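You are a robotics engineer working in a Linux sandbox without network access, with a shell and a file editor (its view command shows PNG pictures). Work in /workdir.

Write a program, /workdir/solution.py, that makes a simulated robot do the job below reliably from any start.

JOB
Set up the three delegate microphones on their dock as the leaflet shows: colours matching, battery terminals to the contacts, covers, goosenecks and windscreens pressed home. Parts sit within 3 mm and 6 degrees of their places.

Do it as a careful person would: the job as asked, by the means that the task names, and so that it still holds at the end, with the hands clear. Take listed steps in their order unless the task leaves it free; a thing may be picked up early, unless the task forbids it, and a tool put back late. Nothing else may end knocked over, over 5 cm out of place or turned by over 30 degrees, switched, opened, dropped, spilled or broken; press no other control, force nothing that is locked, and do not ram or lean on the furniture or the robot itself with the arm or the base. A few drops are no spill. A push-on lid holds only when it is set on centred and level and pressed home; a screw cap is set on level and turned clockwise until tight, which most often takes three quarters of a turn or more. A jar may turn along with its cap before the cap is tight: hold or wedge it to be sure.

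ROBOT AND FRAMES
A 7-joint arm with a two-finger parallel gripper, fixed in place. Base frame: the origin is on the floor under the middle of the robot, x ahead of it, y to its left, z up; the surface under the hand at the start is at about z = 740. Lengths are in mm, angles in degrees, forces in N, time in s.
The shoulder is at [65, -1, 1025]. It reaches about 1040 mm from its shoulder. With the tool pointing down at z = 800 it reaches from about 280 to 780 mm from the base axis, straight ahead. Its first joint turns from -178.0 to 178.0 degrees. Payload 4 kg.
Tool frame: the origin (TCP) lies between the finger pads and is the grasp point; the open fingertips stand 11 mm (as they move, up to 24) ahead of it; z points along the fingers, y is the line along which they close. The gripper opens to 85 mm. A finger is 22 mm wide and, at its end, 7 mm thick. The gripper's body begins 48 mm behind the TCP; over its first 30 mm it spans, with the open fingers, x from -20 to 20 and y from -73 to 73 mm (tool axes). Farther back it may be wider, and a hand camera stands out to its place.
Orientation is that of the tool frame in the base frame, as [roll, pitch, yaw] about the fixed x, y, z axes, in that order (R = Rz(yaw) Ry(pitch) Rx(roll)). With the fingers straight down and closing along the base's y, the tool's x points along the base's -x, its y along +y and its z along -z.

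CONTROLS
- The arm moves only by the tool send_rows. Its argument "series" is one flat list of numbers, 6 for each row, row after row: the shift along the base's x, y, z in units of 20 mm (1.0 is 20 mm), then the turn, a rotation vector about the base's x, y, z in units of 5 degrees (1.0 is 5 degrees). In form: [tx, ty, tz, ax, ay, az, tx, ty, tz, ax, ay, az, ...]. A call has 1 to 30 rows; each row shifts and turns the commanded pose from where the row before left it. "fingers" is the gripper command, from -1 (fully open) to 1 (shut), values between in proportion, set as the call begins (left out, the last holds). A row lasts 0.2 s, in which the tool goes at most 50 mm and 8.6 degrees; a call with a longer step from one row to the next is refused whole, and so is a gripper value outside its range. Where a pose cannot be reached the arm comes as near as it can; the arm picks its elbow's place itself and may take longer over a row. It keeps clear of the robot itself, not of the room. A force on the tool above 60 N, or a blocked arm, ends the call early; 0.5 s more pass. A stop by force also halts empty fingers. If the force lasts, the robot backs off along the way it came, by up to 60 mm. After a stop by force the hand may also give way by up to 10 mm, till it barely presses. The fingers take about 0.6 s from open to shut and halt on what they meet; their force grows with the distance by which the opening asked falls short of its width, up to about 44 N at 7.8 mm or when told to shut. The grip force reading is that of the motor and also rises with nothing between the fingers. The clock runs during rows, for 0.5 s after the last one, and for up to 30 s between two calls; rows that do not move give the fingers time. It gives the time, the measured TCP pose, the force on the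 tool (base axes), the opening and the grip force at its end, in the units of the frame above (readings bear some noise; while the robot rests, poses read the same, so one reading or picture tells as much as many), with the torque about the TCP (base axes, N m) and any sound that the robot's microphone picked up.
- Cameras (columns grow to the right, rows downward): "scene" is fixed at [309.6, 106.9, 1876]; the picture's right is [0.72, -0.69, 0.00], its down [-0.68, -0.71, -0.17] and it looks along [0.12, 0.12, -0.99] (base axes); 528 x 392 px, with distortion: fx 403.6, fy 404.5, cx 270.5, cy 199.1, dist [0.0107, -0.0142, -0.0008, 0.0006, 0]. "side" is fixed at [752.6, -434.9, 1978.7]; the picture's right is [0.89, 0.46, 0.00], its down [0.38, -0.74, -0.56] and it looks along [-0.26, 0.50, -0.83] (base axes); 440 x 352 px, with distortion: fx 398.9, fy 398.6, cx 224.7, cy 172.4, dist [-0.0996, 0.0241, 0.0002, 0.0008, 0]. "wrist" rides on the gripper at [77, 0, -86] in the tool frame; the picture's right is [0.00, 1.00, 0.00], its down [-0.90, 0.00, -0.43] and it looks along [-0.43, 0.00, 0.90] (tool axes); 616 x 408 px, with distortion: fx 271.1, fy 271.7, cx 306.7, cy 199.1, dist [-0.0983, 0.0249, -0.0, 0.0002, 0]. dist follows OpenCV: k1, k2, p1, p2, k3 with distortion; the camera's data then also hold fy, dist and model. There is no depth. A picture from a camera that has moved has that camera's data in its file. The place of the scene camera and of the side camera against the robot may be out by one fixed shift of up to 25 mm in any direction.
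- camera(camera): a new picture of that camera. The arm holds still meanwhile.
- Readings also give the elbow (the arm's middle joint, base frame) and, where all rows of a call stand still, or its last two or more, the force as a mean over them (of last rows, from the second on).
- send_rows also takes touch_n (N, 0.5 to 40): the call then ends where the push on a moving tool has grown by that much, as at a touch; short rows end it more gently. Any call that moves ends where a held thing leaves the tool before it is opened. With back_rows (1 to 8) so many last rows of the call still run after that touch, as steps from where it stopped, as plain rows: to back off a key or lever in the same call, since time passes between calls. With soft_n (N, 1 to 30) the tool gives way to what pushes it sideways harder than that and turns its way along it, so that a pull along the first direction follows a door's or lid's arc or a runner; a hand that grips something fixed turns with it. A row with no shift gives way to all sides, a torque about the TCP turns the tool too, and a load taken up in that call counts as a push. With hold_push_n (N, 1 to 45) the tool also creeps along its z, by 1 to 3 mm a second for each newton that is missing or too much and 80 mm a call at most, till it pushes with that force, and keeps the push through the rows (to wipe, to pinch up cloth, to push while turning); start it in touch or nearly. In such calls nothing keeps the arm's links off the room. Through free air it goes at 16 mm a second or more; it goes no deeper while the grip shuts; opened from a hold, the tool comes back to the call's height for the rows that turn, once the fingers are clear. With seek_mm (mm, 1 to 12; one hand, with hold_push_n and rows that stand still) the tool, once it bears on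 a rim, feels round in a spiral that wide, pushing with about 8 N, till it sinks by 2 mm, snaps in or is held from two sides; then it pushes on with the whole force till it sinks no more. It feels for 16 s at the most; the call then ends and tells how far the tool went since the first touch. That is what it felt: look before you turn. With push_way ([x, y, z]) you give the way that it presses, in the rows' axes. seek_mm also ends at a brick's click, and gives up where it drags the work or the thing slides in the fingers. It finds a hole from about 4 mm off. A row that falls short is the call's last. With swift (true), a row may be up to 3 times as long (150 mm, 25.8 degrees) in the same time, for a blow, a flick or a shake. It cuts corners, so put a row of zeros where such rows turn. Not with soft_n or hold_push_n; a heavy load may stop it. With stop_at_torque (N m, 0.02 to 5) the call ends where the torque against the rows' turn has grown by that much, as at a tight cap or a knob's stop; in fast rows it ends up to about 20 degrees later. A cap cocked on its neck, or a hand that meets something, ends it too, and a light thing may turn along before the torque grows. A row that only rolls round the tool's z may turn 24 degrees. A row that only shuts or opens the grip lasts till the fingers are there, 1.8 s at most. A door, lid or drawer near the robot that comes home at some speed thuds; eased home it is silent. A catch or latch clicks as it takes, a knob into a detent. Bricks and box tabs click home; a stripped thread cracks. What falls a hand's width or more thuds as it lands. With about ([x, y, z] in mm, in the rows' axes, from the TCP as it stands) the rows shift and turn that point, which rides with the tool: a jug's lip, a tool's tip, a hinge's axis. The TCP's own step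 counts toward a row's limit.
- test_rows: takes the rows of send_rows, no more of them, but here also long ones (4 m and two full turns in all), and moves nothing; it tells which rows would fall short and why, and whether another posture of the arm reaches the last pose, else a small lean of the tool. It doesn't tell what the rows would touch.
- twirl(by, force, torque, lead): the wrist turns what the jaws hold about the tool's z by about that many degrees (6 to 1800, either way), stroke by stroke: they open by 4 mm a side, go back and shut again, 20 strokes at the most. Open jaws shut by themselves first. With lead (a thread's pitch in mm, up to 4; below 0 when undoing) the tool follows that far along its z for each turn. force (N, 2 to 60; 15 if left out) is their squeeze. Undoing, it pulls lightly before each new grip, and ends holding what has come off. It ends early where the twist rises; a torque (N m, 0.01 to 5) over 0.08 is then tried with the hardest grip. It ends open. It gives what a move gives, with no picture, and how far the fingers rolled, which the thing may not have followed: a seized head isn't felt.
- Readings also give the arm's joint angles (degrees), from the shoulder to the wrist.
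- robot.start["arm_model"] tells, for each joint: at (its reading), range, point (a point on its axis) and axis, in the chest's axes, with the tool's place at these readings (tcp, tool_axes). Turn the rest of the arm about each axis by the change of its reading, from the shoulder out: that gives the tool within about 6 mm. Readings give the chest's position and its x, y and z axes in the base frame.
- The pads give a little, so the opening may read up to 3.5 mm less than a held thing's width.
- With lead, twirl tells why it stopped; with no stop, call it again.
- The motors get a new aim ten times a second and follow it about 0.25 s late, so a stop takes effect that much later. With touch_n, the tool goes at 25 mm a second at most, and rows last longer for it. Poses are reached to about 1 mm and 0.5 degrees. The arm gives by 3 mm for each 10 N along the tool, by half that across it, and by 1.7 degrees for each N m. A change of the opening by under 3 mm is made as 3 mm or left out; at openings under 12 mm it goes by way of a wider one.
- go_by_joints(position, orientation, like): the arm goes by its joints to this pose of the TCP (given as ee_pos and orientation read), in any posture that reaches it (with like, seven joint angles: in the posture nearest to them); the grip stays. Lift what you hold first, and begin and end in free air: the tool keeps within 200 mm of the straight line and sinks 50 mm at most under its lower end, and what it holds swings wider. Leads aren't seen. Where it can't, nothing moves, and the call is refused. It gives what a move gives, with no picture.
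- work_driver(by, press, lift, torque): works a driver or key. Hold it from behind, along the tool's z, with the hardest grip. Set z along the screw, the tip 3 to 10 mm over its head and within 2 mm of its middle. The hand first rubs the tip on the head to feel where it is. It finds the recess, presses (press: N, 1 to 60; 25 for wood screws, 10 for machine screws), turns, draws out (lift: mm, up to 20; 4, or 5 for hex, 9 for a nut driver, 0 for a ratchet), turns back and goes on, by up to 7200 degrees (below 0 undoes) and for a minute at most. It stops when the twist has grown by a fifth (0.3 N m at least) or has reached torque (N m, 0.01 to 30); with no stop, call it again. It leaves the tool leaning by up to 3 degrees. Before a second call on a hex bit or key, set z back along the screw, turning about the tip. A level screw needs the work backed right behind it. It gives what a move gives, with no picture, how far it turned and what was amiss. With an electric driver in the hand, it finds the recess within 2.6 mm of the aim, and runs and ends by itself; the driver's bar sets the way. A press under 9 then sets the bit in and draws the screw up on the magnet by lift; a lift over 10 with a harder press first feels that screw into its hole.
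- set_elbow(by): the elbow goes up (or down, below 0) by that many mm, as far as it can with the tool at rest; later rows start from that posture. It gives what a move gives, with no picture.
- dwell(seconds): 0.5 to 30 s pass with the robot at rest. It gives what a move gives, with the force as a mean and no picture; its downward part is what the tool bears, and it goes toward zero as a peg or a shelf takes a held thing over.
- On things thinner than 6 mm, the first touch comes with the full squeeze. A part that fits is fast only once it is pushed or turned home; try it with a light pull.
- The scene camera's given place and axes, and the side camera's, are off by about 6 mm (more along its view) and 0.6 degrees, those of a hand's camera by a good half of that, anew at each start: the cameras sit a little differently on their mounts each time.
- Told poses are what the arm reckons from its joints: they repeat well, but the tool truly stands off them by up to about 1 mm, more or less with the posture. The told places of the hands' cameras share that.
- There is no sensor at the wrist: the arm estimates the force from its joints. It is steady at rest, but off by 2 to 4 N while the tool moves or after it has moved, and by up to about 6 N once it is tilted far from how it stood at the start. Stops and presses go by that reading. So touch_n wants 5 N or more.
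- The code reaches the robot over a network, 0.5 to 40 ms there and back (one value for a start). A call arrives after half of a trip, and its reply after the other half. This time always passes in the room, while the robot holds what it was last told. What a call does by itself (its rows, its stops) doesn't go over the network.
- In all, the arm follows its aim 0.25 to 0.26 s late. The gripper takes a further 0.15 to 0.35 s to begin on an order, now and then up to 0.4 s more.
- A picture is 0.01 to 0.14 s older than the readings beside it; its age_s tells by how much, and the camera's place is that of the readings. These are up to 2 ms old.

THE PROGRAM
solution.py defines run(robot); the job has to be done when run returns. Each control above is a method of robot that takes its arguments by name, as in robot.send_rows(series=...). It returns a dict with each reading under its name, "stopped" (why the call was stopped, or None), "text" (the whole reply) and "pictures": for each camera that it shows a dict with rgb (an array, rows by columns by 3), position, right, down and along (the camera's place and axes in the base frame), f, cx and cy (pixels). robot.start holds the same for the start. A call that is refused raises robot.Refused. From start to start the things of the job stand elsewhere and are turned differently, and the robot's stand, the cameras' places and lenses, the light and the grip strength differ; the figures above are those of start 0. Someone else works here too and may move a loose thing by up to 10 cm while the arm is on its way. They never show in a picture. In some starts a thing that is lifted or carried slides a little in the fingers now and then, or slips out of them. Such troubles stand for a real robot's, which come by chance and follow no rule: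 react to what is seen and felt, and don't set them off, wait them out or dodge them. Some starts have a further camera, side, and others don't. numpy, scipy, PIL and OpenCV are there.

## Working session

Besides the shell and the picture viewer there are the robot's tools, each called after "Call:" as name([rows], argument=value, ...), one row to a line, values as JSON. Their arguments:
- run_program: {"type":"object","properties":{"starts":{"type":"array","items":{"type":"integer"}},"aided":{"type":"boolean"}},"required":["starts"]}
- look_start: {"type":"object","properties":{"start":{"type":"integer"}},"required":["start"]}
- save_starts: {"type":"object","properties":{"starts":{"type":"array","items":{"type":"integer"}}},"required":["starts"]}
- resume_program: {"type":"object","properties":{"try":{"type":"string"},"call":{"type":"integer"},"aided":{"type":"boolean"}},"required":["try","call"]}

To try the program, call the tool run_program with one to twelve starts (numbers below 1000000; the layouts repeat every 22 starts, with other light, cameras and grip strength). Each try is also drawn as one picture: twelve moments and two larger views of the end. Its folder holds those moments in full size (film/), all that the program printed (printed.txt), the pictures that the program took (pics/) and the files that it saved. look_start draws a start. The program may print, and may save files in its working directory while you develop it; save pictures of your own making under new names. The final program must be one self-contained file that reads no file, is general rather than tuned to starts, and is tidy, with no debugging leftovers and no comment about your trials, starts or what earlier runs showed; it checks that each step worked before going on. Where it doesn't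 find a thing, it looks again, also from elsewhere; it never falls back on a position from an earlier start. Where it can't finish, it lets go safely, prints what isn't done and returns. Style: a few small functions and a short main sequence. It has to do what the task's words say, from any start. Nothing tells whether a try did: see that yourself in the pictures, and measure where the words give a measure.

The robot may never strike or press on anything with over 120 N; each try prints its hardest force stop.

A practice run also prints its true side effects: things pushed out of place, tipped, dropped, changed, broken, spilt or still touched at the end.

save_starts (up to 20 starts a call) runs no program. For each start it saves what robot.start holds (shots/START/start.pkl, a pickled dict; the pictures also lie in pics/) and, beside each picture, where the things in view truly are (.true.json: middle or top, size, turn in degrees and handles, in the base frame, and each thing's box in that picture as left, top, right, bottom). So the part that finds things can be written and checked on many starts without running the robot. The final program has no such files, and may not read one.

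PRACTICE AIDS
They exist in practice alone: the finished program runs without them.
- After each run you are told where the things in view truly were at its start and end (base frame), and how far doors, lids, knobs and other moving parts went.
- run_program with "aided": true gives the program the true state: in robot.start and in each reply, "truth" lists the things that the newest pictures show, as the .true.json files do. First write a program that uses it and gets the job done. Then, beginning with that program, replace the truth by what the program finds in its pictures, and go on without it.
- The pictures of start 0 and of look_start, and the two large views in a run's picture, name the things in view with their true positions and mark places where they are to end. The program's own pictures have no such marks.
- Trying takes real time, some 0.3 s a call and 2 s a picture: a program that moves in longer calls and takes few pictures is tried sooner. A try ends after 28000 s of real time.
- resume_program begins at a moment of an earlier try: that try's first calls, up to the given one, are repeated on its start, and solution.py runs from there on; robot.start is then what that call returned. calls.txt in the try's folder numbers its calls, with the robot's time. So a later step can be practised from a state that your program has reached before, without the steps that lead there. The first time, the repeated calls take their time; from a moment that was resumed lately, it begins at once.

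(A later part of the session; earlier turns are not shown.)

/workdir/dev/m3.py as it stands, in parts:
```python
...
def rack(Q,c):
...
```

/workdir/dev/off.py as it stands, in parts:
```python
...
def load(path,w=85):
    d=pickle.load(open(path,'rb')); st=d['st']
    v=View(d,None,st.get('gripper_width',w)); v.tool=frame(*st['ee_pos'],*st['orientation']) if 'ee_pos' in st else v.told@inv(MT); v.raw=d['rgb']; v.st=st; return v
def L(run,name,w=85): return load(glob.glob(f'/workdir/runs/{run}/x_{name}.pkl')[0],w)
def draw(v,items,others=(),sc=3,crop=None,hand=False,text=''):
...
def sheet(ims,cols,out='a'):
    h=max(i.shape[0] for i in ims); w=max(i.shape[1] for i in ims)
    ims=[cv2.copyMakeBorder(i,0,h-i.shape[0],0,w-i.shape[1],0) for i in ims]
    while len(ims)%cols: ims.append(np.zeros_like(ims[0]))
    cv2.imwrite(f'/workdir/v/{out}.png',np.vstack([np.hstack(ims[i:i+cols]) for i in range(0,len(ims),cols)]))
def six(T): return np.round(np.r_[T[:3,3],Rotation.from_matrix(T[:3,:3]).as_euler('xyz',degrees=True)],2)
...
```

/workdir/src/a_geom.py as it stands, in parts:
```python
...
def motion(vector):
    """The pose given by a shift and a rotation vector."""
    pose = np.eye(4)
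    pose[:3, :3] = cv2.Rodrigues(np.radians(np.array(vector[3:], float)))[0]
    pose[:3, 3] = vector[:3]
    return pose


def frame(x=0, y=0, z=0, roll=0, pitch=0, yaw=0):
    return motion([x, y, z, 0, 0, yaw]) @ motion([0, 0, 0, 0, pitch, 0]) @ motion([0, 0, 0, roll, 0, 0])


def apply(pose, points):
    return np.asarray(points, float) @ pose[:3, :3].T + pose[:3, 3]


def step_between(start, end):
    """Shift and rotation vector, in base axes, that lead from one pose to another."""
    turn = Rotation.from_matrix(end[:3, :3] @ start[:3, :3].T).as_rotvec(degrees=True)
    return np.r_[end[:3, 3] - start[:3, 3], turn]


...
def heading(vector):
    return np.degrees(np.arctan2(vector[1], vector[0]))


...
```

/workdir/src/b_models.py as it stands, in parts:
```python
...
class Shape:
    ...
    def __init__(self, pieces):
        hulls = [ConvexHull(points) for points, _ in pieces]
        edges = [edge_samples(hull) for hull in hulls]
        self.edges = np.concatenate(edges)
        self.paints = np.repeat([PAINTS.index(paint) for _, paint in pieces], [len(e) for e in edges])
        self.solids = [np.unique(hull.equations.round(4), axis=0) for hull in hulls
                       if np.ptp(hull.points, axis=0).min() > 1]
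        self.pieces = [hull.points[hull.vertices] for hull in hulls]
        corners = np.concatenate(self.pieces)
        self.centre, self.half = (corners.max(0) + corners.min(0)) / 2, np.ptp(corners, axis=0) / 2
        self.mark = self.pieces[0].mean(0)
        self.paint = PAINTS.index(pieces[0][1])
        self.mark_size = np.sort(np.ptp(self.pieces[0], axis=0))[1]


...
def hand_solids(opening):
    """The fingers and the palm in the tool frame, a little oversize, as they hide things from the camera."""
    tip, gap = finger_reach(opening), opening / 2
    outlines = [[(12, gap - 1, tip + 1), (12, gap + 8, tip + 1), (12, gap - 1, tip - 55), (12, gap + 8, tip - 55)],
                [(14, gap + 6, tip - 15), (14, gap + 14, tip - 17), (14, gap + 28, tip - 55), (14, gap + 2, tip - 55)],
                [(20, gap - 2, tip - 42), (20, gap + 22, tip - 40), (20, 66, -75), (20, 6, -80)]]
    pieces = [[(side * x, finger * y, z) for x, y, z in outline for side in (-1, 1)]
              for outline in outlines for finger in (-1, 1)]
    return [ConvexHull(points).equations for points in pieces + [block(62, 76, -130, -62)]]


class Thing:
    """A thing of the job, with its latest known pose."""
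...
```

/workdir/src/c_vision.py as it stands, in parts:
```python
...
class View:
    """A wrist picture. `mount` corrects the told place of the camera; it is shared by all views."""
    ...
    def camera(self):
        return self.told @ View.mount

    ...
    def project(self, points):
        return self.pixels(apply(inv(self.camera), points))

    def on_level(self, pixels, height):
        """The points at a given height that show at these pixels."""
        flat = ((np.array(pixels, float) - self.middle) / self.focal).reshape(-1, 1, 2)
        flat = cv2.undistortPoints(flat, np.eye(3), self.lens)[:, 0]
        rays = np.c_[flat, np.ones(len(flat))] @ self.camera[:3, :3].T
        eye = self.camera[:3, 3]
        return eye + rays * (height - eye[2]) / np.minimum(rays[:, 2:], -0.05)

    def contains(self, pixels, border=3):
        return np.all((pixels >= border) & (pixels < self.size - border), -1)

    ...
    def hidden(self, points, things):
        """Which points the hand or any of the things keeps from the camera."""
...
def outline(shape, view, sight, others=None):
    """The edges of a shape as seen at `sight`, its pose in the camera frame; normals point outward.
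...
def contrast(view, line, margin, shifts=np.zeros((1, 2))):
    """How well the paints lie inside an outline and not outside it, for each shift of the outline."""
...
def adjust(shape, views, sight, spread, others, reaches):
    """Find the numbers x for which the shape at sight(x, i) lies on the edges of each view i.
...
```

View /workdir/v/a.png

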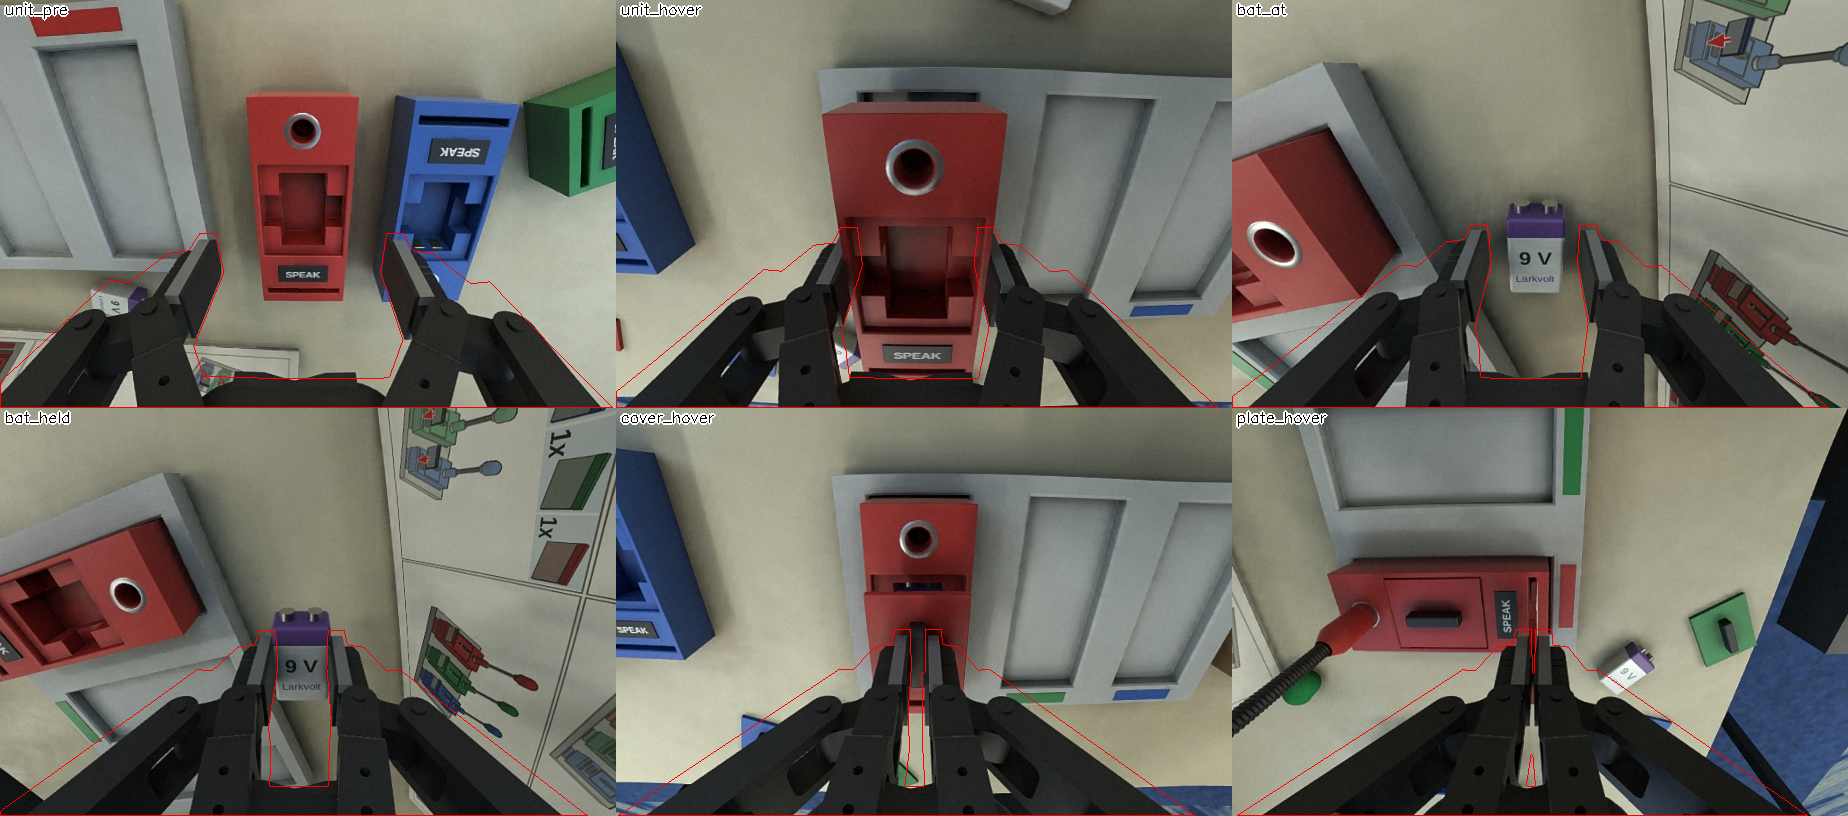

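```bash
cd /workdir && python3 - <<'EOF'
s=open('src/b_models.py').read()
s=s.replace('''[(14, gap + 6, tip - 15), (14, gap + 14, tip - 17), (14, gap + 28, tip - 55), (14, gap + 2, tip - 55)],
                [(20, gap - 2, tip - 42), (20, gap + 22, tip - 40), (20, 66, -75), (20, 6, -80)]]''','''[(12, gap + 6, tip - 15), (12, gap + 14, tip - 17), (12, gap + 22, tip - 50), (12, gap + 2, tip - 55)],
                [(19, gap - 1, tip - 46), (15, gap + 27, tip - 47), (15, 68, -78), (20, 6, -80)]]''')
open('src/b_models.py','w').write(s)
EOF
cat > src/d_search.py <<'EOF'


# ---------------------------------------------------------------- finding things

FLAT = (10, 10, 0.3, 0.1, 0.1, 10)


def blobs(thing, view, height, others):
    """Places where the thing's most telling piece may lie, each with its strength."""
    size = thing.shape.mark_size * view.focal[0] / max(view.camera[2, 3] - height, 80)
    paint = cv2.resize(view.maps[..., thing.shape.paint], None, fx=0.5, fy=0.5, interpolation=cv2.INTER_AREA)
    strength = cv2.GaussianBlur(paint, (0, 0), 0.2 * size) - 0.7 * cv2.GaussianBlur(paint, (0, 0), 0.5 * size)
    rows, columns = np.nonzero((strength == cv2.dilate(strength, np.ones((7, 7)))) & (strength > 0.08))
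    if not len(rows):
        return []
    places = view.on_level(np.c_[columns, rows] * 2 + 0.5, height)
    alike = [other for other in others if other.kind == 'leaflet' or other.shape.paint == thing.shape.paint]
    free = ~view.hidden(places, alike) & (norm(places - view.camera[:3, 3], axis=1) < 800)
    return list(zip(strength[rows, columns][free], places[free]))


def scan(thing, view, rest, place):
    """Try all headings of a resting pose around a place; gives the two best that are unlike, with scores."""
    shape = thing.shape
    scale = view.focal[0] / norm(place - view.camera[:3, 3])
    span = np.arange(-6, 7) * max(2.5, shape.mark_size / 10) * scale
    shifts = np.array(list(itertools.product(span, span)))
    pixel, start, found = view.project(place), frame(*-apply(rest, shape.mark)) @ rest, []
    for yaw in np.linspace(0, 360, 24 + 2 * int(norm(shape.half) / 4), endpoint=False):
        pose = frame(*place, yaw=yaw) @ start
        line = outline(shape, view, inv(view.camera) @ pose)
        line = Outline(*(part[::len(part) // 100 + 1] for part in line))
        scores = contrast(view, line, max(1.5, 3.5 * scale), shifts)
        shift = view.on_level(pixel + shifts[scores.argmax()], place[2])[0] - place
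        found.append((scores.max(), yaw, frame(*shift) @ pose))
    best = max(found, key=lambda f: f[0])
    rival = max((f for f in found if 100 < abs(f[1] - best[1]) < 260), key=lambda f: f[0])
    return [(score, pose) for score, _, pose in (best, rival)]


def likeness(thing, views, pose, others):
    """How clearly the thing's paints end at its outline; a thing that is barely in view scores low."""
    total, weight = 0, 0.3
    for view in views:
        sight = inv(view.camera) @ pose
        line = outline(thing.shape, view, sight, others)
        share = min(1, len(line.points) / max(len(outline(thing.shape, view, sight).points), 1)) ** 2
        margin = 1.3 + 0.5 * view.focal[0] / max(norm(sight[:3, 3]), 100)
        total, weight = total + share * contrast(view, line, margin)[0], weight + share
    return total / weight


def search(thing, views, others, rests):
    """All poses at which the thing seems to lie, as (score, pose), the likeliest first."""
    guesses, results = [], []
    for rest in rests:
        height = apply(rest, thing.shape.mark)[2]
        seeds = [(*blob, view) for view in views for blob in blobs(thing, view, height, others)]
        tried = []
        for _, place, view in sorted(seeds, key=lambda seed: -seed[0]):
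            if len(tried) < 14 and sum(norm(place - p) < thing.shape.mark_size for p in tried) < 2:
                tried.append(place)
                guesses += scan(thing, view, rest, place)
    for score, pose in sorted(guesses, key=lambda guess: -guess[0])[:12]:
        if score > 0.2:
            centre = apply(pose, thing.shape.centre)
            near = [view for view in views if view.contains(view.project(centre), -50)]
            pose, support = fit(thing, near, pose, FLAT, others, reaches=(6, 4, 2.5, 2))
            results.append((likeness(thing, near, pose, others) * (0.6 + 0.4 * support), pose))
    return sorted(results, key=lambda result: -result[0])


def calibrate(dock, views):
    """Work out how the camera sits on the hand, from views of the dock taken all round."""
    axes = frame(*dock.centre)
    local, cameras = inv(axes) @ dock.pose, [inv(view.camera) @ axes for view in views]

    def sight(x, i):
        return inv(motion(x[:6] + x[12 + 6 * i:18 + 6 * i])) @ cameras[i] @ motion(x[6:12]) @ local

    spread = [4, 4, 4, 0.5, 0.5, 0.5, 8, 8, 0.3, 0.02, 0.02, 3] + [0.3, 0.3, 0.3, 0.1, 0.1, 0.1] * len(views)
    x, support = adjust(dock.shape, views, sight, spread, [], (12, 9, 6, 4, 3, 2, 1.5, 1.5))
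    View.mount, dock.pose = View.mount @ motion(x[:6]), axes @ motion(x[6:12]) @ local
    return support
EOF
cat > dev/t2.py <<'EOF'
exec(open('dev/off.py').read())
ims=[]; out={}
for s in range(22):
    View.mount=np.eye(4); t0=time.time()
    run=f'00[78]_start{s}'; sw=[L(run,f's{i}') for i in range(6)]; cv=[L(run,f'c{i}') for i in range(3)]
    tr=pickle.load(open(glob.glob(f'runs/{run}/truth.pkl')[0],'rb')); td=[t for t in tr if t['name']=='charging dock'][0]
    dock=Thing('dock'); r=search(dock,sw,[],[frame(z=TABLE)]); dock.pose=r[0][1]; p0=six(dock.pose); t1=time.time()
    sup=calibrate(dock,cv); p=six(dock.pose)
    print(s,np.round([x[0] for x in r[:6]],2),'err0',p0[:2]-td['centre'][:2],'err',p[:2]-td['centre'][:2],p[2],round((p[5]-td['yaw']+180)%360-180,1),'mount',six(View.mount),'sup %.2f t %.1f %.1f'%(sup,t1-t0,time.time()-t1))
    out[s]=(View.mount,dock.pose)
pickle.dump(out,open('dev/cal.pkl','wb'))
EOF
python3 dev/t2.py
```

```text
0 [0.42 0.42 0.41 0.11 0.11 0.1 ] err0 [-1.41 -3.03] err [-0.48 -0.43] 740.26 -0.2 mount [ 0.48 -1.41  2.96  0.08  0.08  0.23] sup 0.96 t 2.9 0.2
1 [0.07 0.04] err0 [382.4   43.34] err [384.13  44.14] 740.0 -110.6 mount [-0.05 -0.74  0.33  0.07 -0.02  0.05] sup 0.08 t 2.5 0.1
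2 [0.07 0.05 0.04] err0 [332.49 -95.69] err [329.74 -96.8 ] 740.01 58.9 mount [ 1.52  0.32  0.46  0.01 -0.03 -0.14] sup 0.28 t 2.3 0.1
3 [0.62 0.62 0.13 0.12] err0 [-3.49 -3.99] err [-0.33  1.02] 740.01 -0.8 mount [-0.19  3.21 -1.78 -0.3  -0.27 -0.02] sup 0.97 t 2.6 0.2
4 [0.47 0.08 0.07] err0 [-5.04  0.53] err [-1.88  0.39] 740.64 -0.2 mount [ 1.22 -0.64  0.33 -0.06 -0.46 -0.06] sup 0.96 t 2.4 0.2
5 [0.74 0.1  0.08 0.07] err0 [0.41 0.68] err [-0.74  0.93] 738.78 -0.2 mount [ 2.07 -1.43 -0.33 -0.03 -0.31 -0.2 ] sup 0.93 t 2.5 0.2
6 [0.49 0.47 0.47 0.13 0.13 0.11] err0 [ 2.91 -0.83] err [-1.4   0.15] 739.81 0.3 mount [-0.2  -2.04  0.    0.27 -0.18  0.03] sup 0.97 t 2.9 0.2
7 [0.04] err0 [290.89  91.01] err [292.2   90.72] 740.02 70.2 mount [ 0.06 -0.23 -0.    0.18  0.19  0.05] sup 0.20 t 2.2 0.2
8 [0.5  0.11] err0 [0.25 2.21] err [-1.15  0.74] 739.21 0.2 mount [ 0.19 -0.   -4.12  0.14  0.17  0.12] sup 0.96 t 2.3 0.2
9 [0.06 0.05] err0 [309.65  66.4 ] err [305.64  66.8 ] 739.99 55.9 mount [-0.86  0.45  1.57 -0.1   0.02  0.09] sup 0.26 t 2.3 0.1
10 [0.45 0.45 0.12 0.08] err0 [3.8  3.36] err [0.63 0.2 ] 740.71 0.4 mount [-0.97 -0.47  3.76  0.36  0.2   0.29] sup 0.94 t 2.4 0.2
11 [0.08 0.05 0.05] err0 [ 435.15 -172.97] err [ 440.74 -171.66] 740.01 61.6 mount [ 0.69 -0.33  1.09 -0.02 -0.21  0.06] sup 0.23 t 2.4 0.1
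12 [0.04] err0 [ 159.44 -401.33] err [ 162.86 -406.26] 740.03 2.7 mount [-0.2  -0.22  1.15  0.15 -0.01  0.05] sup 0.19 t 2.4 0.1
13 [0.65 0.16 0.11] err0 [ 2.44 -6.94] err [ 0.43 -0.57] 739.22 -0.9 mount [ 0.44 -3.36 -5.06  0.21 -0.06  0.19] sup 0.97 t 2.4 0.2
14 [0.57 0.57 0.15 0.14 0.1  0.09] err0 [-0.98  2.98] err [-0.05 -0.86] 740.48 -0.4 mount [-1.13  1.89  5.38 -0.14 -0.2   0.09] sup 0.96 t 2.6 0.2
15 [0.45 0.45 0.45 0.12 0.12 0.12] err0 [-2.74  2.82] err [-1.44  0.17] 739.59 -0.3 mount [-0.95  1.37 -3.41 -0.11 -0.    0.01] sup 0.95 t 2.8 0.2
16 [0.1] err0 [ 448.09 -113.29] err [ 445.55 -114.02] 739.99 -105.4 mount [ 0.68 -0.6  -0.74  0.04  0.05 -0.03] sup 0.24 t 2.6 0.1
17 [0.08 0.04] err0 [ 473.85 -126.4 ] err [ 476.52 -126.83] 740.0 74.2 mount [ 0.63 -0.41  1.36  0.04 -0.08 -0.02] sup 0.25 t 2.8 0.1
18 [0.08 0.06 0.03] err0 [429.57  77.48] err [430.26  77.04] 740.02 -16.3 mount [-0.06 -1.19 -0.89 -0.04  0.02 -0.01] sup 0.17 t 2.6 0.1
19 [0.09 0.05] err0 [520.16 -46.84] err [520.63 -50.41] 740.01 -110.7 mount [ 0.46 -0.24  0.19  0.03  0.01 -0.12] sup 0.22 t 2.6 0.1Traceback (most recent call last):
  File "/workdir/dev/t2.py", line 7, in <module>
    dock=Thing('dock'); r=search(dock,sw,[],[frame(z=TABLE)]); dock.pose=r[0][1]; p0=six(dock.pose); t1=time.time()
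                                                                         ~^^^
IndexError: list index out of range
```

```bash
cd /workdir && python3 - <<'EOF'
s=open('src/b_models.py').read()
s=s.replace("self.mark_size = np.sort(np.ptp(self.pieces[0], axis=0))[1]","self.mark_size = np.sqrt(np.prod(np.sort(np.ptp(self.pieces[0], axis=0))[1:]))")
open('src/b_models.py','w').write(s)
s=open('src/d_search.py').read()
s=s.replace("cv2.GaussianBlur(paint, (0, 0), 0.2 * size) - 0.7 * cv2.GaussianBlur(paint, (0, 0), 0.5 * size)","cv2.GaussianBlur(paint, (0, 0), 0.16 * size) - cv2.GaussianBlur(paint, (0, 0), 0.4 * size)")
s=s.replace("span = np.arange(-6, 7) * max(2.5, shape.mark_size / 10) * scale","span = np.arange(-4, 5) * max(2.5, shape.mark_size / 16) * scale")
s=s.replace("len(part) // 100 + 1","len(part) // 90 + 1")
s=s.replace("len(tried) < 14 and sum(norm(place - p) < thing.shape.mark_size for p in tried) < 2","len(tried) < 60 and sum(norm(place - p) < thing.shape.mark_size / 2 for p in tried) < 2")
open('src/d_search.py','w').write(s)
EOF
python3 dev/t2.py
```

```text
0 [0.42 0.41 0.41 0.11 0.11 0.11] err0 [-1.49 -2.96] err [-0.48 -0.43] 740.25 -0.2 mount [ 0.48 -1.41  2.96  0.08  0.08  0.23] sup 0.96 t 5.7 0.2
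1 [0.65 0.64 0.09 0.09 0.09 0.07] err0 [ 0.61 -3.84] err [-1.26 -0.7 ] 739.64 -0.8 mount [ 0.11 -2.04 -2.62  0.18 -0.05  0.11] sup 0.98 t 5.7 0.2
2 [0.62 0.62 0.62 0.12 0.12 0.07] err0 [ 1.56 -0.43] err [ 1.58 -0.75] 739.48 -0.0 mount [ 2.85  0.09 -2.76 -0.04 -0.34  0.12] sup 0.96 t 7.0 0.2
3 [0.62 0.62 0.62 0.12 0.12 0.11] err0 [-3.51 -3.99] err [-0.33  1.02] 740.0 -0.8 mount [-0.19  3.21 -1.77 -0.3  -0.27 -0.03] sup 0.97 t 7.1 0.2
4 [0.47 0.47 0.47 0.09 0.09 0.08] err0 [-5.02  0.54] err [-1.88  0.39] 740.65 -0.2 mount [ 1.22 -0.64  0.32 -0.06 -0.46 -0.06] sup 0.96 t 7.4 0.2
5 [0.74 0.74 0.74 0.74 0.19 0.12] err0 [0.41 0.68] err [-0.74  0.93] 738.78 -0.2 mount [ 2.07 -1.43 -0.33 -0.03 -0.31 -0.2 ] sup 0.93 t 6.8 0.2
6 [0.49 0.47 0.47 0.14 0.14 0.13] err0 [ 2.88 -0.86] err [-1.4   0.15] 739.81 0.3 mount [-0.2  -2.04  0.    0.27 -0.18  0.03] sup 0.97 t 5.5 0.2
7 [0.45 0.45 0.1  0.09 0.08 0.07] err0 [-0.74  3.41] err [0.37 0.51] 740.1 -0.0 mount [-0.81 -2.22 -0.45  0.14 -0.12  0.24] sup 0.97 t 7.5 0.2
8 [0.5  0.5  0.11 0.1  0.06 0.06] err0 [0.08 2.35] err [-1.14  0.74] 739.18 0.2 mount [ 0.18 -0.01 -4.09  0.14  0.17  0.12] sup 0.96 t 6.3 0.2
9 [0.51 0.49 0.49 0.14 0.13 0.05] err0 [-1.39 -2.34] err [0.59 0.09] 740.07 -0.9 mount [0.41 0.87 0.22 0.11 0.11 0.2 ] sup 0.97 t 7.6 0.2
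10 [0.47 0.45 0.45 0.11 0.11 0.11] err0 [3.91 3.37] err [0.63 0.2 ] 740.74 0.4 mount [-0.96 -0.47  3.73  0.36  0.19  0.29] sup 0.94 t 7.8 0.3
11 [0.68 0.68 0.68 0.1  0.09 0.09] err0 [-1.54 -1.67] err [-0.34 -0.32] 739.64 -0.6 mount [ 0.45 -0.04 -1.85  0.17  0.06  0.11] sup 0.96 t 8.1 0.2
12 [0.44 0.44 0.44 0.44 0.13 0.13] err0 [-4.29 -4.38] err [-0.68 -0.78] 740.67 0.0 mount [ 3.05 -0.46  0.66  0.02  0.05  0.14] sup 0.93 t 6.8 0.2
13 [0.65 0.65 0.65 0.16 0.15 0.15] err0 [ 2.44 -6.93] err [ 0.43 -0.57] 739.22 -0.9 mount [ 0.44 -3.36 -5.06  0.21 -0.06  0.19] sup 0.97 t 5.1 0.2
14 [0.57 0.57 0.56 0.15 0.14 0.14] err0 [-0.98  2.97] err [-0.05 -0.86] 740.48 -0.4 mount [-1.13  1.89  5.38 -0.14 -0.2   0.09] sup 0.96 t 5.6 0.2
15 [0.45 0.45 0.45 0.12 0.12 0.1 ] err0 [-3.05  2.6 ] err [-1.44  0.18] 739.57 -0.4 mount [-0.94  1.34 -3.39 -0.12 -0.01  0.01] sup 0.95 t 6.2 0.2
16 [0.46 0.46 0.46 0.11 0.11 0.11] err0 [ 4.62 -3.64] err [-0.35  0.09] 740.72 -0.7 mount [-0.45 -4.29  1.83  0.16 -0.15 -0.02] sup 0.94 t 4.8 0.2
17 [0.61 0.61 0.11 0.1  0.1  0.07] err0 [ 1.39 -3.72] err [ 1.07 -0.51] 740.43 -0.7 mount [ 1.38  0.07  0.54  0.22  0.04 -0.11] sup 0.94 t 5.9 0.2
18 [0.5  0.5  0.5  0.49 0.11 0.1 ] err0 [-0.05  0.93] err [-1.08  0.78] 738.87 -0.2 mount [-0.58 -0.26 -3.56  0.04 -0.2  -0.1 ] sup 0.93 t 6.3 0.2
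19 [0.68 0.68 0.68 0.16 0.16 0.16] err0 [-2.16  1.1 ] err [-0.37 -0.42] 739.78 0.2 mount [ 2.16 -1.2  -0.76 -0.25 -0.21  0.03] sup 0.96 t 5.2 0.2
20 [0.47 0.47 0.14 0.13 0.1  0.07] err0 [-2.29 -5.36] err [-0.76 -0.07] 740.25 -0.7 mount [ 2.63 -1.14 -1.46  0.22  0.19  0.23] sup 0.97 t 5.3 0.2
21 [0.5  0.5  0.11 0.1  0.09 0.07] err0 [-2.15  5.08] err [-0.31  0.44] 739.98 0.1 mount [ 0.1   1.17  2.52 -0.35 -0.07  0.11] sup 0.97 t 5.2 0.2
```

```bash
cd /workdir && cat >> src/d_search.py <<'EOF'


RACK_SEATS = {'gooseneck': frame(y=28, z=14), 'plate': frame(y=-35, z=16)}


def seat_in_rack(rack, parts, views):
    """Work out which way round the rack stands and which colour stands in which of its seats."""
    def best_order(pose, kind):
        own = [part for part in parts if part.kind == kind]
        seats = [pose @ frame(x=x) @ RACK_SEATS[kind] for x in (-68, 0, 68)]
        scores = [[likeness(part, views, seat, [rack]) for seat in seats] for part in own]
        order = max(itertools.permutations(range(3)), key=lambda o: sum(s[i] for s, i in zip(scores, o)))
        return [(score[i], part, seats[i]) for score, part, i in zip(scores, own, order)]

    options = [(pose, best_order(pose, 'gooseneck') + best_order(pose, 'plate'))
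               for pose in (rack.pose, rack.pose @ frame(yaw=180))]
    rack.pose, seated = max(options, key=lambda option: sum(score for score, _, _ in option[1]))
    for _, part, seat in seated:
        part.pose = seat
    return [score for score, _, _ in seated]
EOF
cat > dev/t3.py <<'EOF'
exec(open('dev/off.py').read())
cal=pickle.load(open('dev/cal.pkl','rb')); inv_={}
NAME={'unit':'delegate unit','battery':'block battery','cover':'battery cover','gooseneck':'gooseneck','windscreen':'foam windscreen','plate':'name plate'}
starts=[int(a) for a in sys.argv[1:]] or range(22)
for s in starts:
    t0=time.time(); run=f'00[78]_start{s}'; vs=[L(run,f's{i}') for i in range(6)]+[L(run,f'c{i}') for i in range(3)]
    tr=pickle.load(open(glob.glob(f'runs/{run}/truth.pkl')[0],'rb'))
    dock=Thing('dock'); View.mount,dock.pose=cal[s]; known=[dock]; line=f'{s}:'
    def err(th):
        c=[t for t in tr if t['name']==NAME.get(th.kind)]
        if not c: return ''
        t=min(c,key=lambda t:norm(th.centre-t['centre'])); d=norm(th.centre[:2]-t['centre'][:2])
        if th.colour=='blue' and th.kind in('cover','gooseneck','windscreen'): return ''
        yaw=heading(th.pose[:3,2]) if th.kind=='windscreen' else heading(th.pose[:3,0]); m={'cover':180,'gooseneck':1}.get(th.kind,360)
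        dy=(yaw-t['yaw']+m/2)%m-m/2
        return '' if d<3 and abs(dy)<5 else '!!%.0f/%.0f'%(d,dy)
    def go(th,rests):
        global line
        r=search(th,vs,known,rests)
        if not r: line+=f' {th.kind[:2]} NONE'; return
        th.pose=r[0][1]; known.append(th); oth=[x[0] for x in r if norm(apply(x[1],th.shape.centre)-th.centre)>20]; flip=[x[0] for x in r if norm(apply(x[1],th.shape.centre)-th.centre)<20 and norm(step_between(x[1],th.pose)[3:])>30]
        line+=f' {th.kind[:2]}%02.0f/%02.0f'%(r[0][0]*100,100*max(oth+[0]))+('/%02.0f'%(100*max(flip+[0])) if th.kind in('windscreen','unit') else '')+err(th)
    up=[frame(z=TABLE)]
    go(Thing('leaflet'),up); rack=Thing('rack'); go(rack,up)
    parts=[Thing(k,c) for k in RACK_SEATS for c in COLOURS]; sc=seat_in_rack(rack,parts,vs); known+=parts
    line+=' rack '+','.join('%02.0f'%(100*x)+err(p) for x,p in zip(sc,parts))
    for k in('unit','cover','battery','windscreen'):
        for c in COLOURS: go(Thing(k,c),[frame(z=TABLE+13,pitch=90)] if k=='windscreen' else up)
    print(line,'t%.0f'%(time.time()-t0),flush=True)
    pickle.dump([(t.kind,t.colour,t.pose) for t in known],open(f'dev/inv{s}.pkl','wb'))
EOF
(OMP_NUM_THREADS=1 python3 dev/t3.py 0 1 2 3 4 5 6 7 8 9 10 > v/o1.txt 2>&1 &  OMP_NUM_THREADS=1 python3 dev/t3.py 11 12 13 14 15 16 17 18 19 20 21 > v/o2.txt 2>&1; wait); cat v/o1.txt v/o2.txt
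```

```text
0: le20/06 ra47/34 rack 51,38,49,73,30,21 un53/00/22 un42/00/18 un40/13/19 co51/00 co48/06 co40/03 ba45/43 ba43/40 ba40/19 wi86/30/70!!1/-85 wi74/24/56 wi80/28/73 t29
1: le25/06 ra54/35 rack 58,37!!3/0,54,66!!4/0,37,13 un42/00/17 un37/10/16 un29/04/22 co39/00 co39/11 co34/03 ba41/40 ba40/38 ba38/24!!3/-2 wi83/23/74!!2/65 wi79/21/62 wi74/26/55 t32
2: le27/03 ra56/27 rack 46,42,58,74,43,41!!3/-0 un58/00/18 un40/00/19 un43/06/19 co50/00 co46/01 co51/11 ba52/47 ba47/39!!4/-1 ba39/21 wi87/34/67!!3/71 wi85/26/68 wi70/22/65 t31
3: le24/09 ra55/39 rack 50,45,52,59,46,35 un56/00/21 un43/00/20 un39/12/22 co49/00 co45/07 co50/12 ba49/30 ba31/30!!4/0 ba31/30!!4/0 wi87/28/79!!2/75 wi86/23/59 wi87/27/69 t31
4: le30/12 ra58/20 rack 52,47,57,81!!3/-1,84,84 un54/00/20 un37/01/18 un34/12/16 co49/00 co46/00 co42/14 ba47/46 ba46/39!!5/0 ba39/20!!3/1 wi83/34/63!!2/84 wi76/30/60 wi87/34/60 t31
5: le24/04 ra67/28 rack 60,43,62,79,46,38 un62/00/22 un45/00/13 un46/04/18 co47/00 co59/11 co58/08 ba54/51 ba51/44!!3/1 ba44/22 wi93/23/70!!1/74 wi91/27/77 wi80/24/64 t25
6: le24/22 ra57/00 rack 52,45,52,55,33,33 un56/00/23 un50/09/22 un41/08/21 co53/00 co59/00 co55/09 ba54/54 ba54/45 ba45/17!!3/0 wi89/28/82!!2/-9 wi93/28/68 wi85/27/60 t28
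7: le33/11 ra24/13 rack 03!!16/-0,05!!120/-0,01,00!!52/-1,51!!16/-1,47!!16/-1 un48/00/17 un36/07/19!!4/0 un36/10/16!!3/-0 co41/03 co39/07 co38/17 ba50/47 ba47/44 ba44/26 wi74/41/59!!3/-80 wi67/48/65 wi75/20/70 t31
8: le27/09 ra64/00 rack 56,48,64,83,63,56 un57/00/22 un38/06/21 un37/09/20 co46/00 co45/00 co47/13 ba46/43 ba43/35 ba35/23!!3/-0 wi76/34/69!!0/84 wi93/20/63 wi91/24/74 t32
9: le36/06 ra57/35 rack 64!!4/-0,55!!4/-0,66,54!!4/-1,54,50 un46/00/17 un36/00/19 un36/12/28!!4/-0 co49/00 co33/00 co49/09 ba46/39 ba39/35 ba35/13!!5/0 wi58/25/50!!2/72 wi67/30/45!!6/-1 wi64/25/56 t30
10: le32/11 ra66/25 rack 48,44,61,63,53,44 un59/09/23 un41/11/21 un39/07/22 co58/00 co51/00 co52/14 ba45/44!!3/-0 ba44/40!!3/0 ba40/21 wi85/25/77!!2/84 wi93/28/68 wi87/27/80 t29
11: le32/07 ra52/21 rack 62,56,60,81,63,59 un54/03/22 un46/03/29 un36/12/22 co58/00 co50/00 co43/11 ba58/50 ba50/43 ba43/24!!3/2 wi79/28/68!!1/70 wi90/30/69 wi94/30/83 t32
12: le31/09 ra56/00 rack 63,44!!3/-0,54,73,40,27 un58/00/27 un44/02/19 un48/10/17 co35/00 co43/00 co37/09 ba44/41 ba41/38!!4/2 ba38/20 wi78/48/65!!3/-81 wi74/29/56 wi91/25/75 t28
13: le28/09 ra54/33 rack 48!!4/0,44!!5/0,52,34!!5/-1,47!!4/-1,41!!5/-1 un40/00/23 un21/00/20 un30/04/19!!5/-0 co39/00 co31/00!!3/-1 co44/12 ba40/32!!4/-0 ba40/32!!4/-0 ba40/32!!4/-0 wi67/26/58!!6/93 wi67/17/67 wi60/24/46 t30
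14: le31/10 ra60/23 rack 59,52,57,68,77,73 un58/00/25 un50/01/23 un41/09/21 co52/00 co57/00 co53/11 ba56/54 ba54/50 ba50/19 wi92/36/69!!0/-84 wi95/27/70 wi95/32/72 t26
15: le36/09 ra68/26 rack 50,53,57,81,65,65 un63/00/28 un47/04/17 un39/12/23 co60/00 co56/06 co54/14 ba53/52 ba52/49 ba49/19 wi87/25/65!!2/-84 wi84/31/64 wi89/23/81 t27
16: le35/07 ra69/00 rack 58,48,64,84,53,37 un43/00/20 un43/00/12 un35/05/17 co30/00 co47/08 co47/11 ba46/44 ba44/40!!5/-1 ba40/22 wi79/36/73!!1/82 wi84/27/64 wi90/26/72 t27
17: le39/06 ra60/00 rack 58,55,41,78,58,64!!3/0 un52/10/20 un41/03/25 un42/11/17 co50/00 co52/09 co49/07 ba54/48 ba48/44 ba44/26 wi84/37/62!!3/-71 wi84/27/69 wi80/22/64 t28
18: le32/09 ra66/00 rack 63,53,57,83,34,40 un61/00/23 un46/03/22 un40/08/17 co58/00 co68/12 co57/10 ba49/46 ba46/45 ba45/20!!3/0 wi86/39/75!!3/82 wi91/24/74 wi87/25/65 t31
19: le32/06 ra65/00 rack 55,42,52,78,39,32 un51/00/02 un NONE un32/10/18 co49/00 co41/18 co42/07 ba50/49 ba49/42 ba42/16 wi83/41/80!!1/78 wi93/43/73 wi86/30/63 t26
20: le28/07 ra54/00 rack 52,40,61,61,45,41 un47/00/23 un21/03/15 un35/15/13 co44/00 co46/00 co36/07 ba46/42!!3/-2 ba42/42!!3/-0 ba42/25!!3/-1 wi83/26/64!!3/-71 wi70/23/57 wi81/24/74 t29
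21: le40/10 ra52/17 rack 65,55,73,89,83,84 un57/00/24 un46/08/26 un41/05/22 co55/00 co45/00 co46/08 ba53/52 ba52/51 ba51/25 wi91/38/76!!0/-76 wi88/34/73 wi91/22/74 t28
```

```bash
cd /workdir && cat > dev/t4.py <<'EOF'
exec(open('dev/off.py').read())
cal=pickle.load(open('dev/cal.pkl','rb')); ims=[]
for a in sys.argv[1:]:
    s,n=a.split(':'); s=int(s); View.mount=cal[s][0]; ths=[]
    for k,c,p in pickle.load(open(f'dev/inv{s}.pkl','rb')): t=Thing(k,c); t.pose=p; ths.append(t)
    ims.append(draw(L(f'00[78]_start{s}',n),[(t,t.pose) for t in ths],ths,sc=1.5,text=a))
sheet(ims,2)
EOF
python3 dev/t4.py 7:s3 7:s2 19:s1 6:s2
```

```text
(no output)
```

View /workdir/v/a.png

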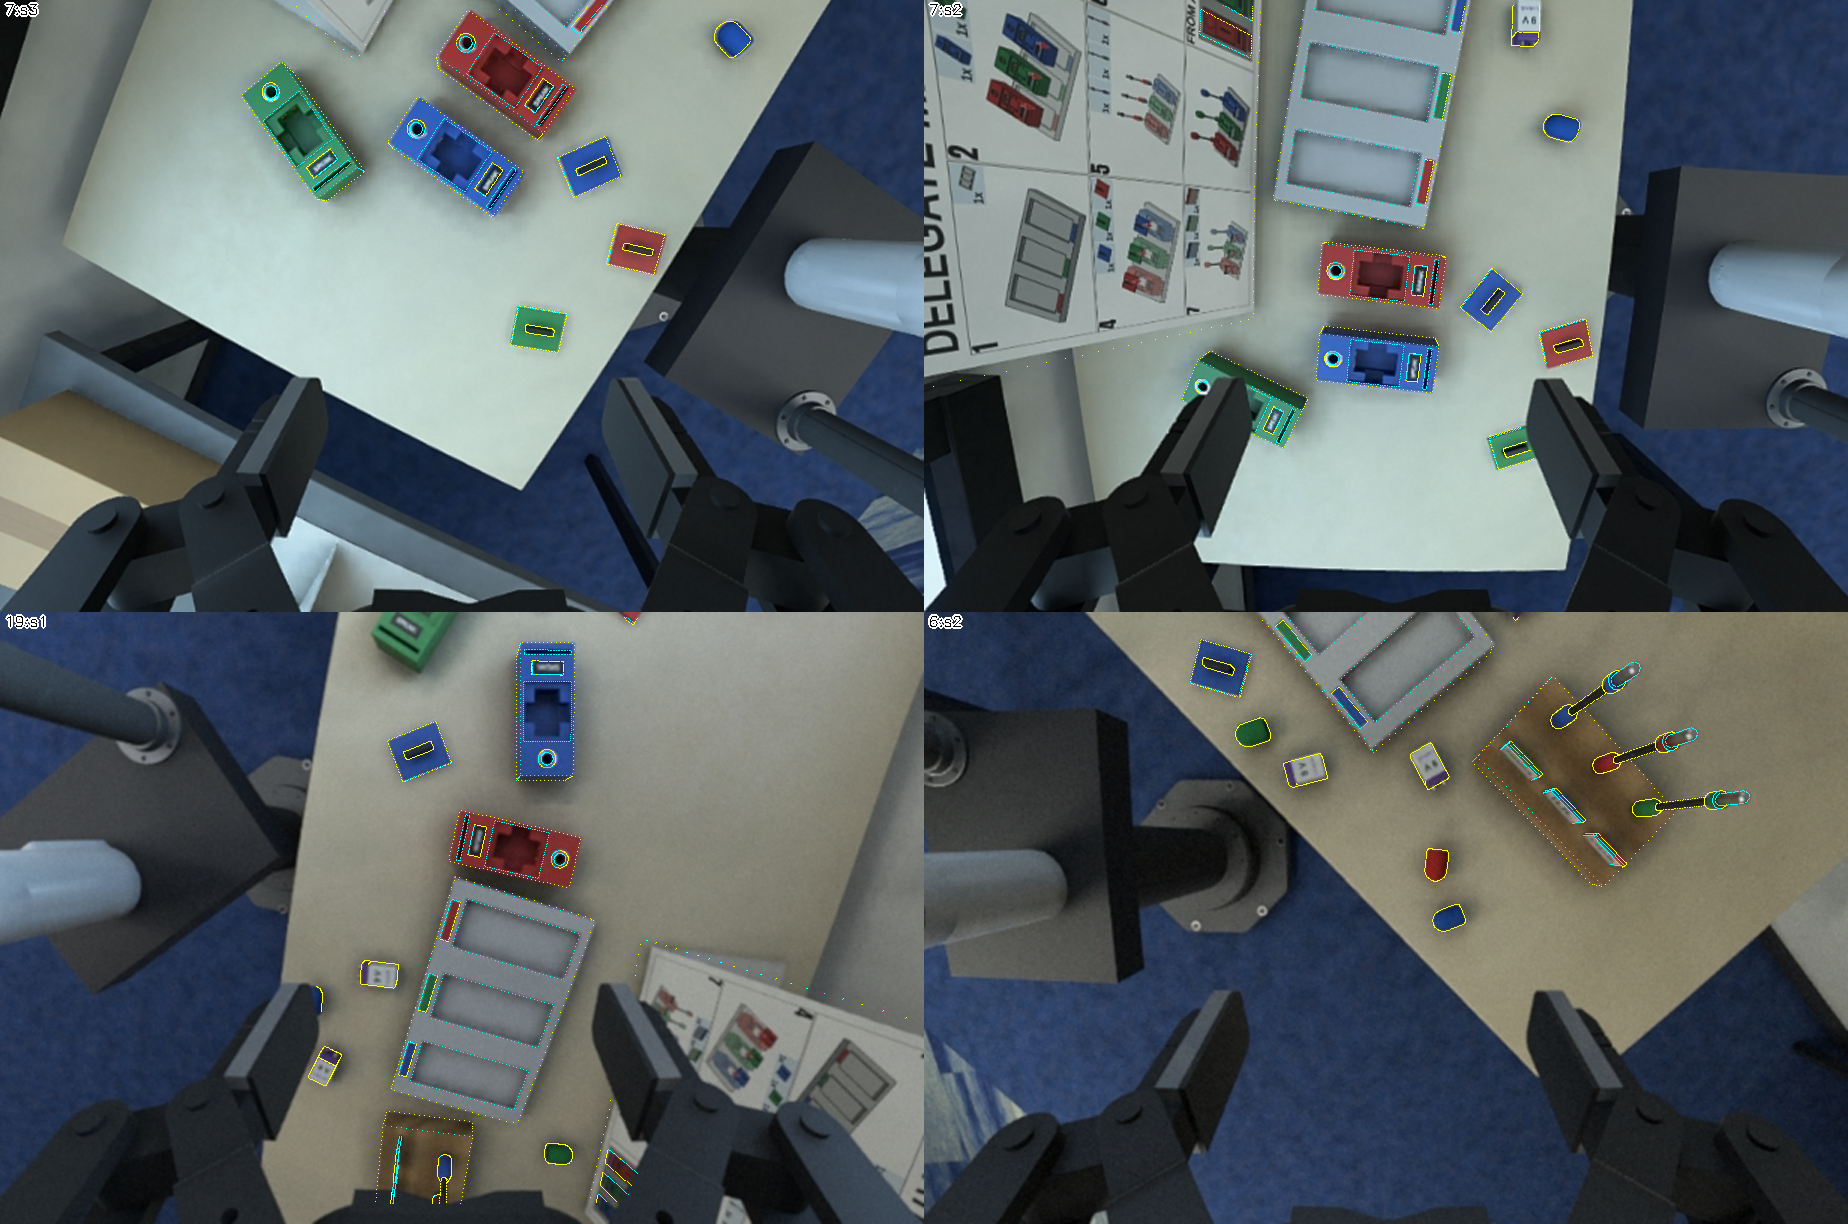

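```bash
cd /workdir && cat > dev/t5.py <<'EOF'
exec(open('dev/off.py').read())
ims=[]
pal=np.array([(0,0,255),(0,200,0),(255,60,0),(255,0,200),(0,110,200),(200,200,200),(0,80,80),(0,0,0)],float)
for a in sys.argv[1:]:
    s,n=a.split(':'); v=L(f'00[78]_start{s}',n)
    ims+=[v.raw[...,::-1].copy(),np.clip(v.maps@pal,0,255).astype('u1')]
ims=[cv2.resize(i,None,fx=.75,fy=.75,interpolation=cv2.INTER_AREA) for i in ims]
sheet(ims,4)
EOF
python3 dev/t5.py 7:s1 19:s0 13:s3 20:s1 9:s3 1:s1
```

```text
(no output)
```

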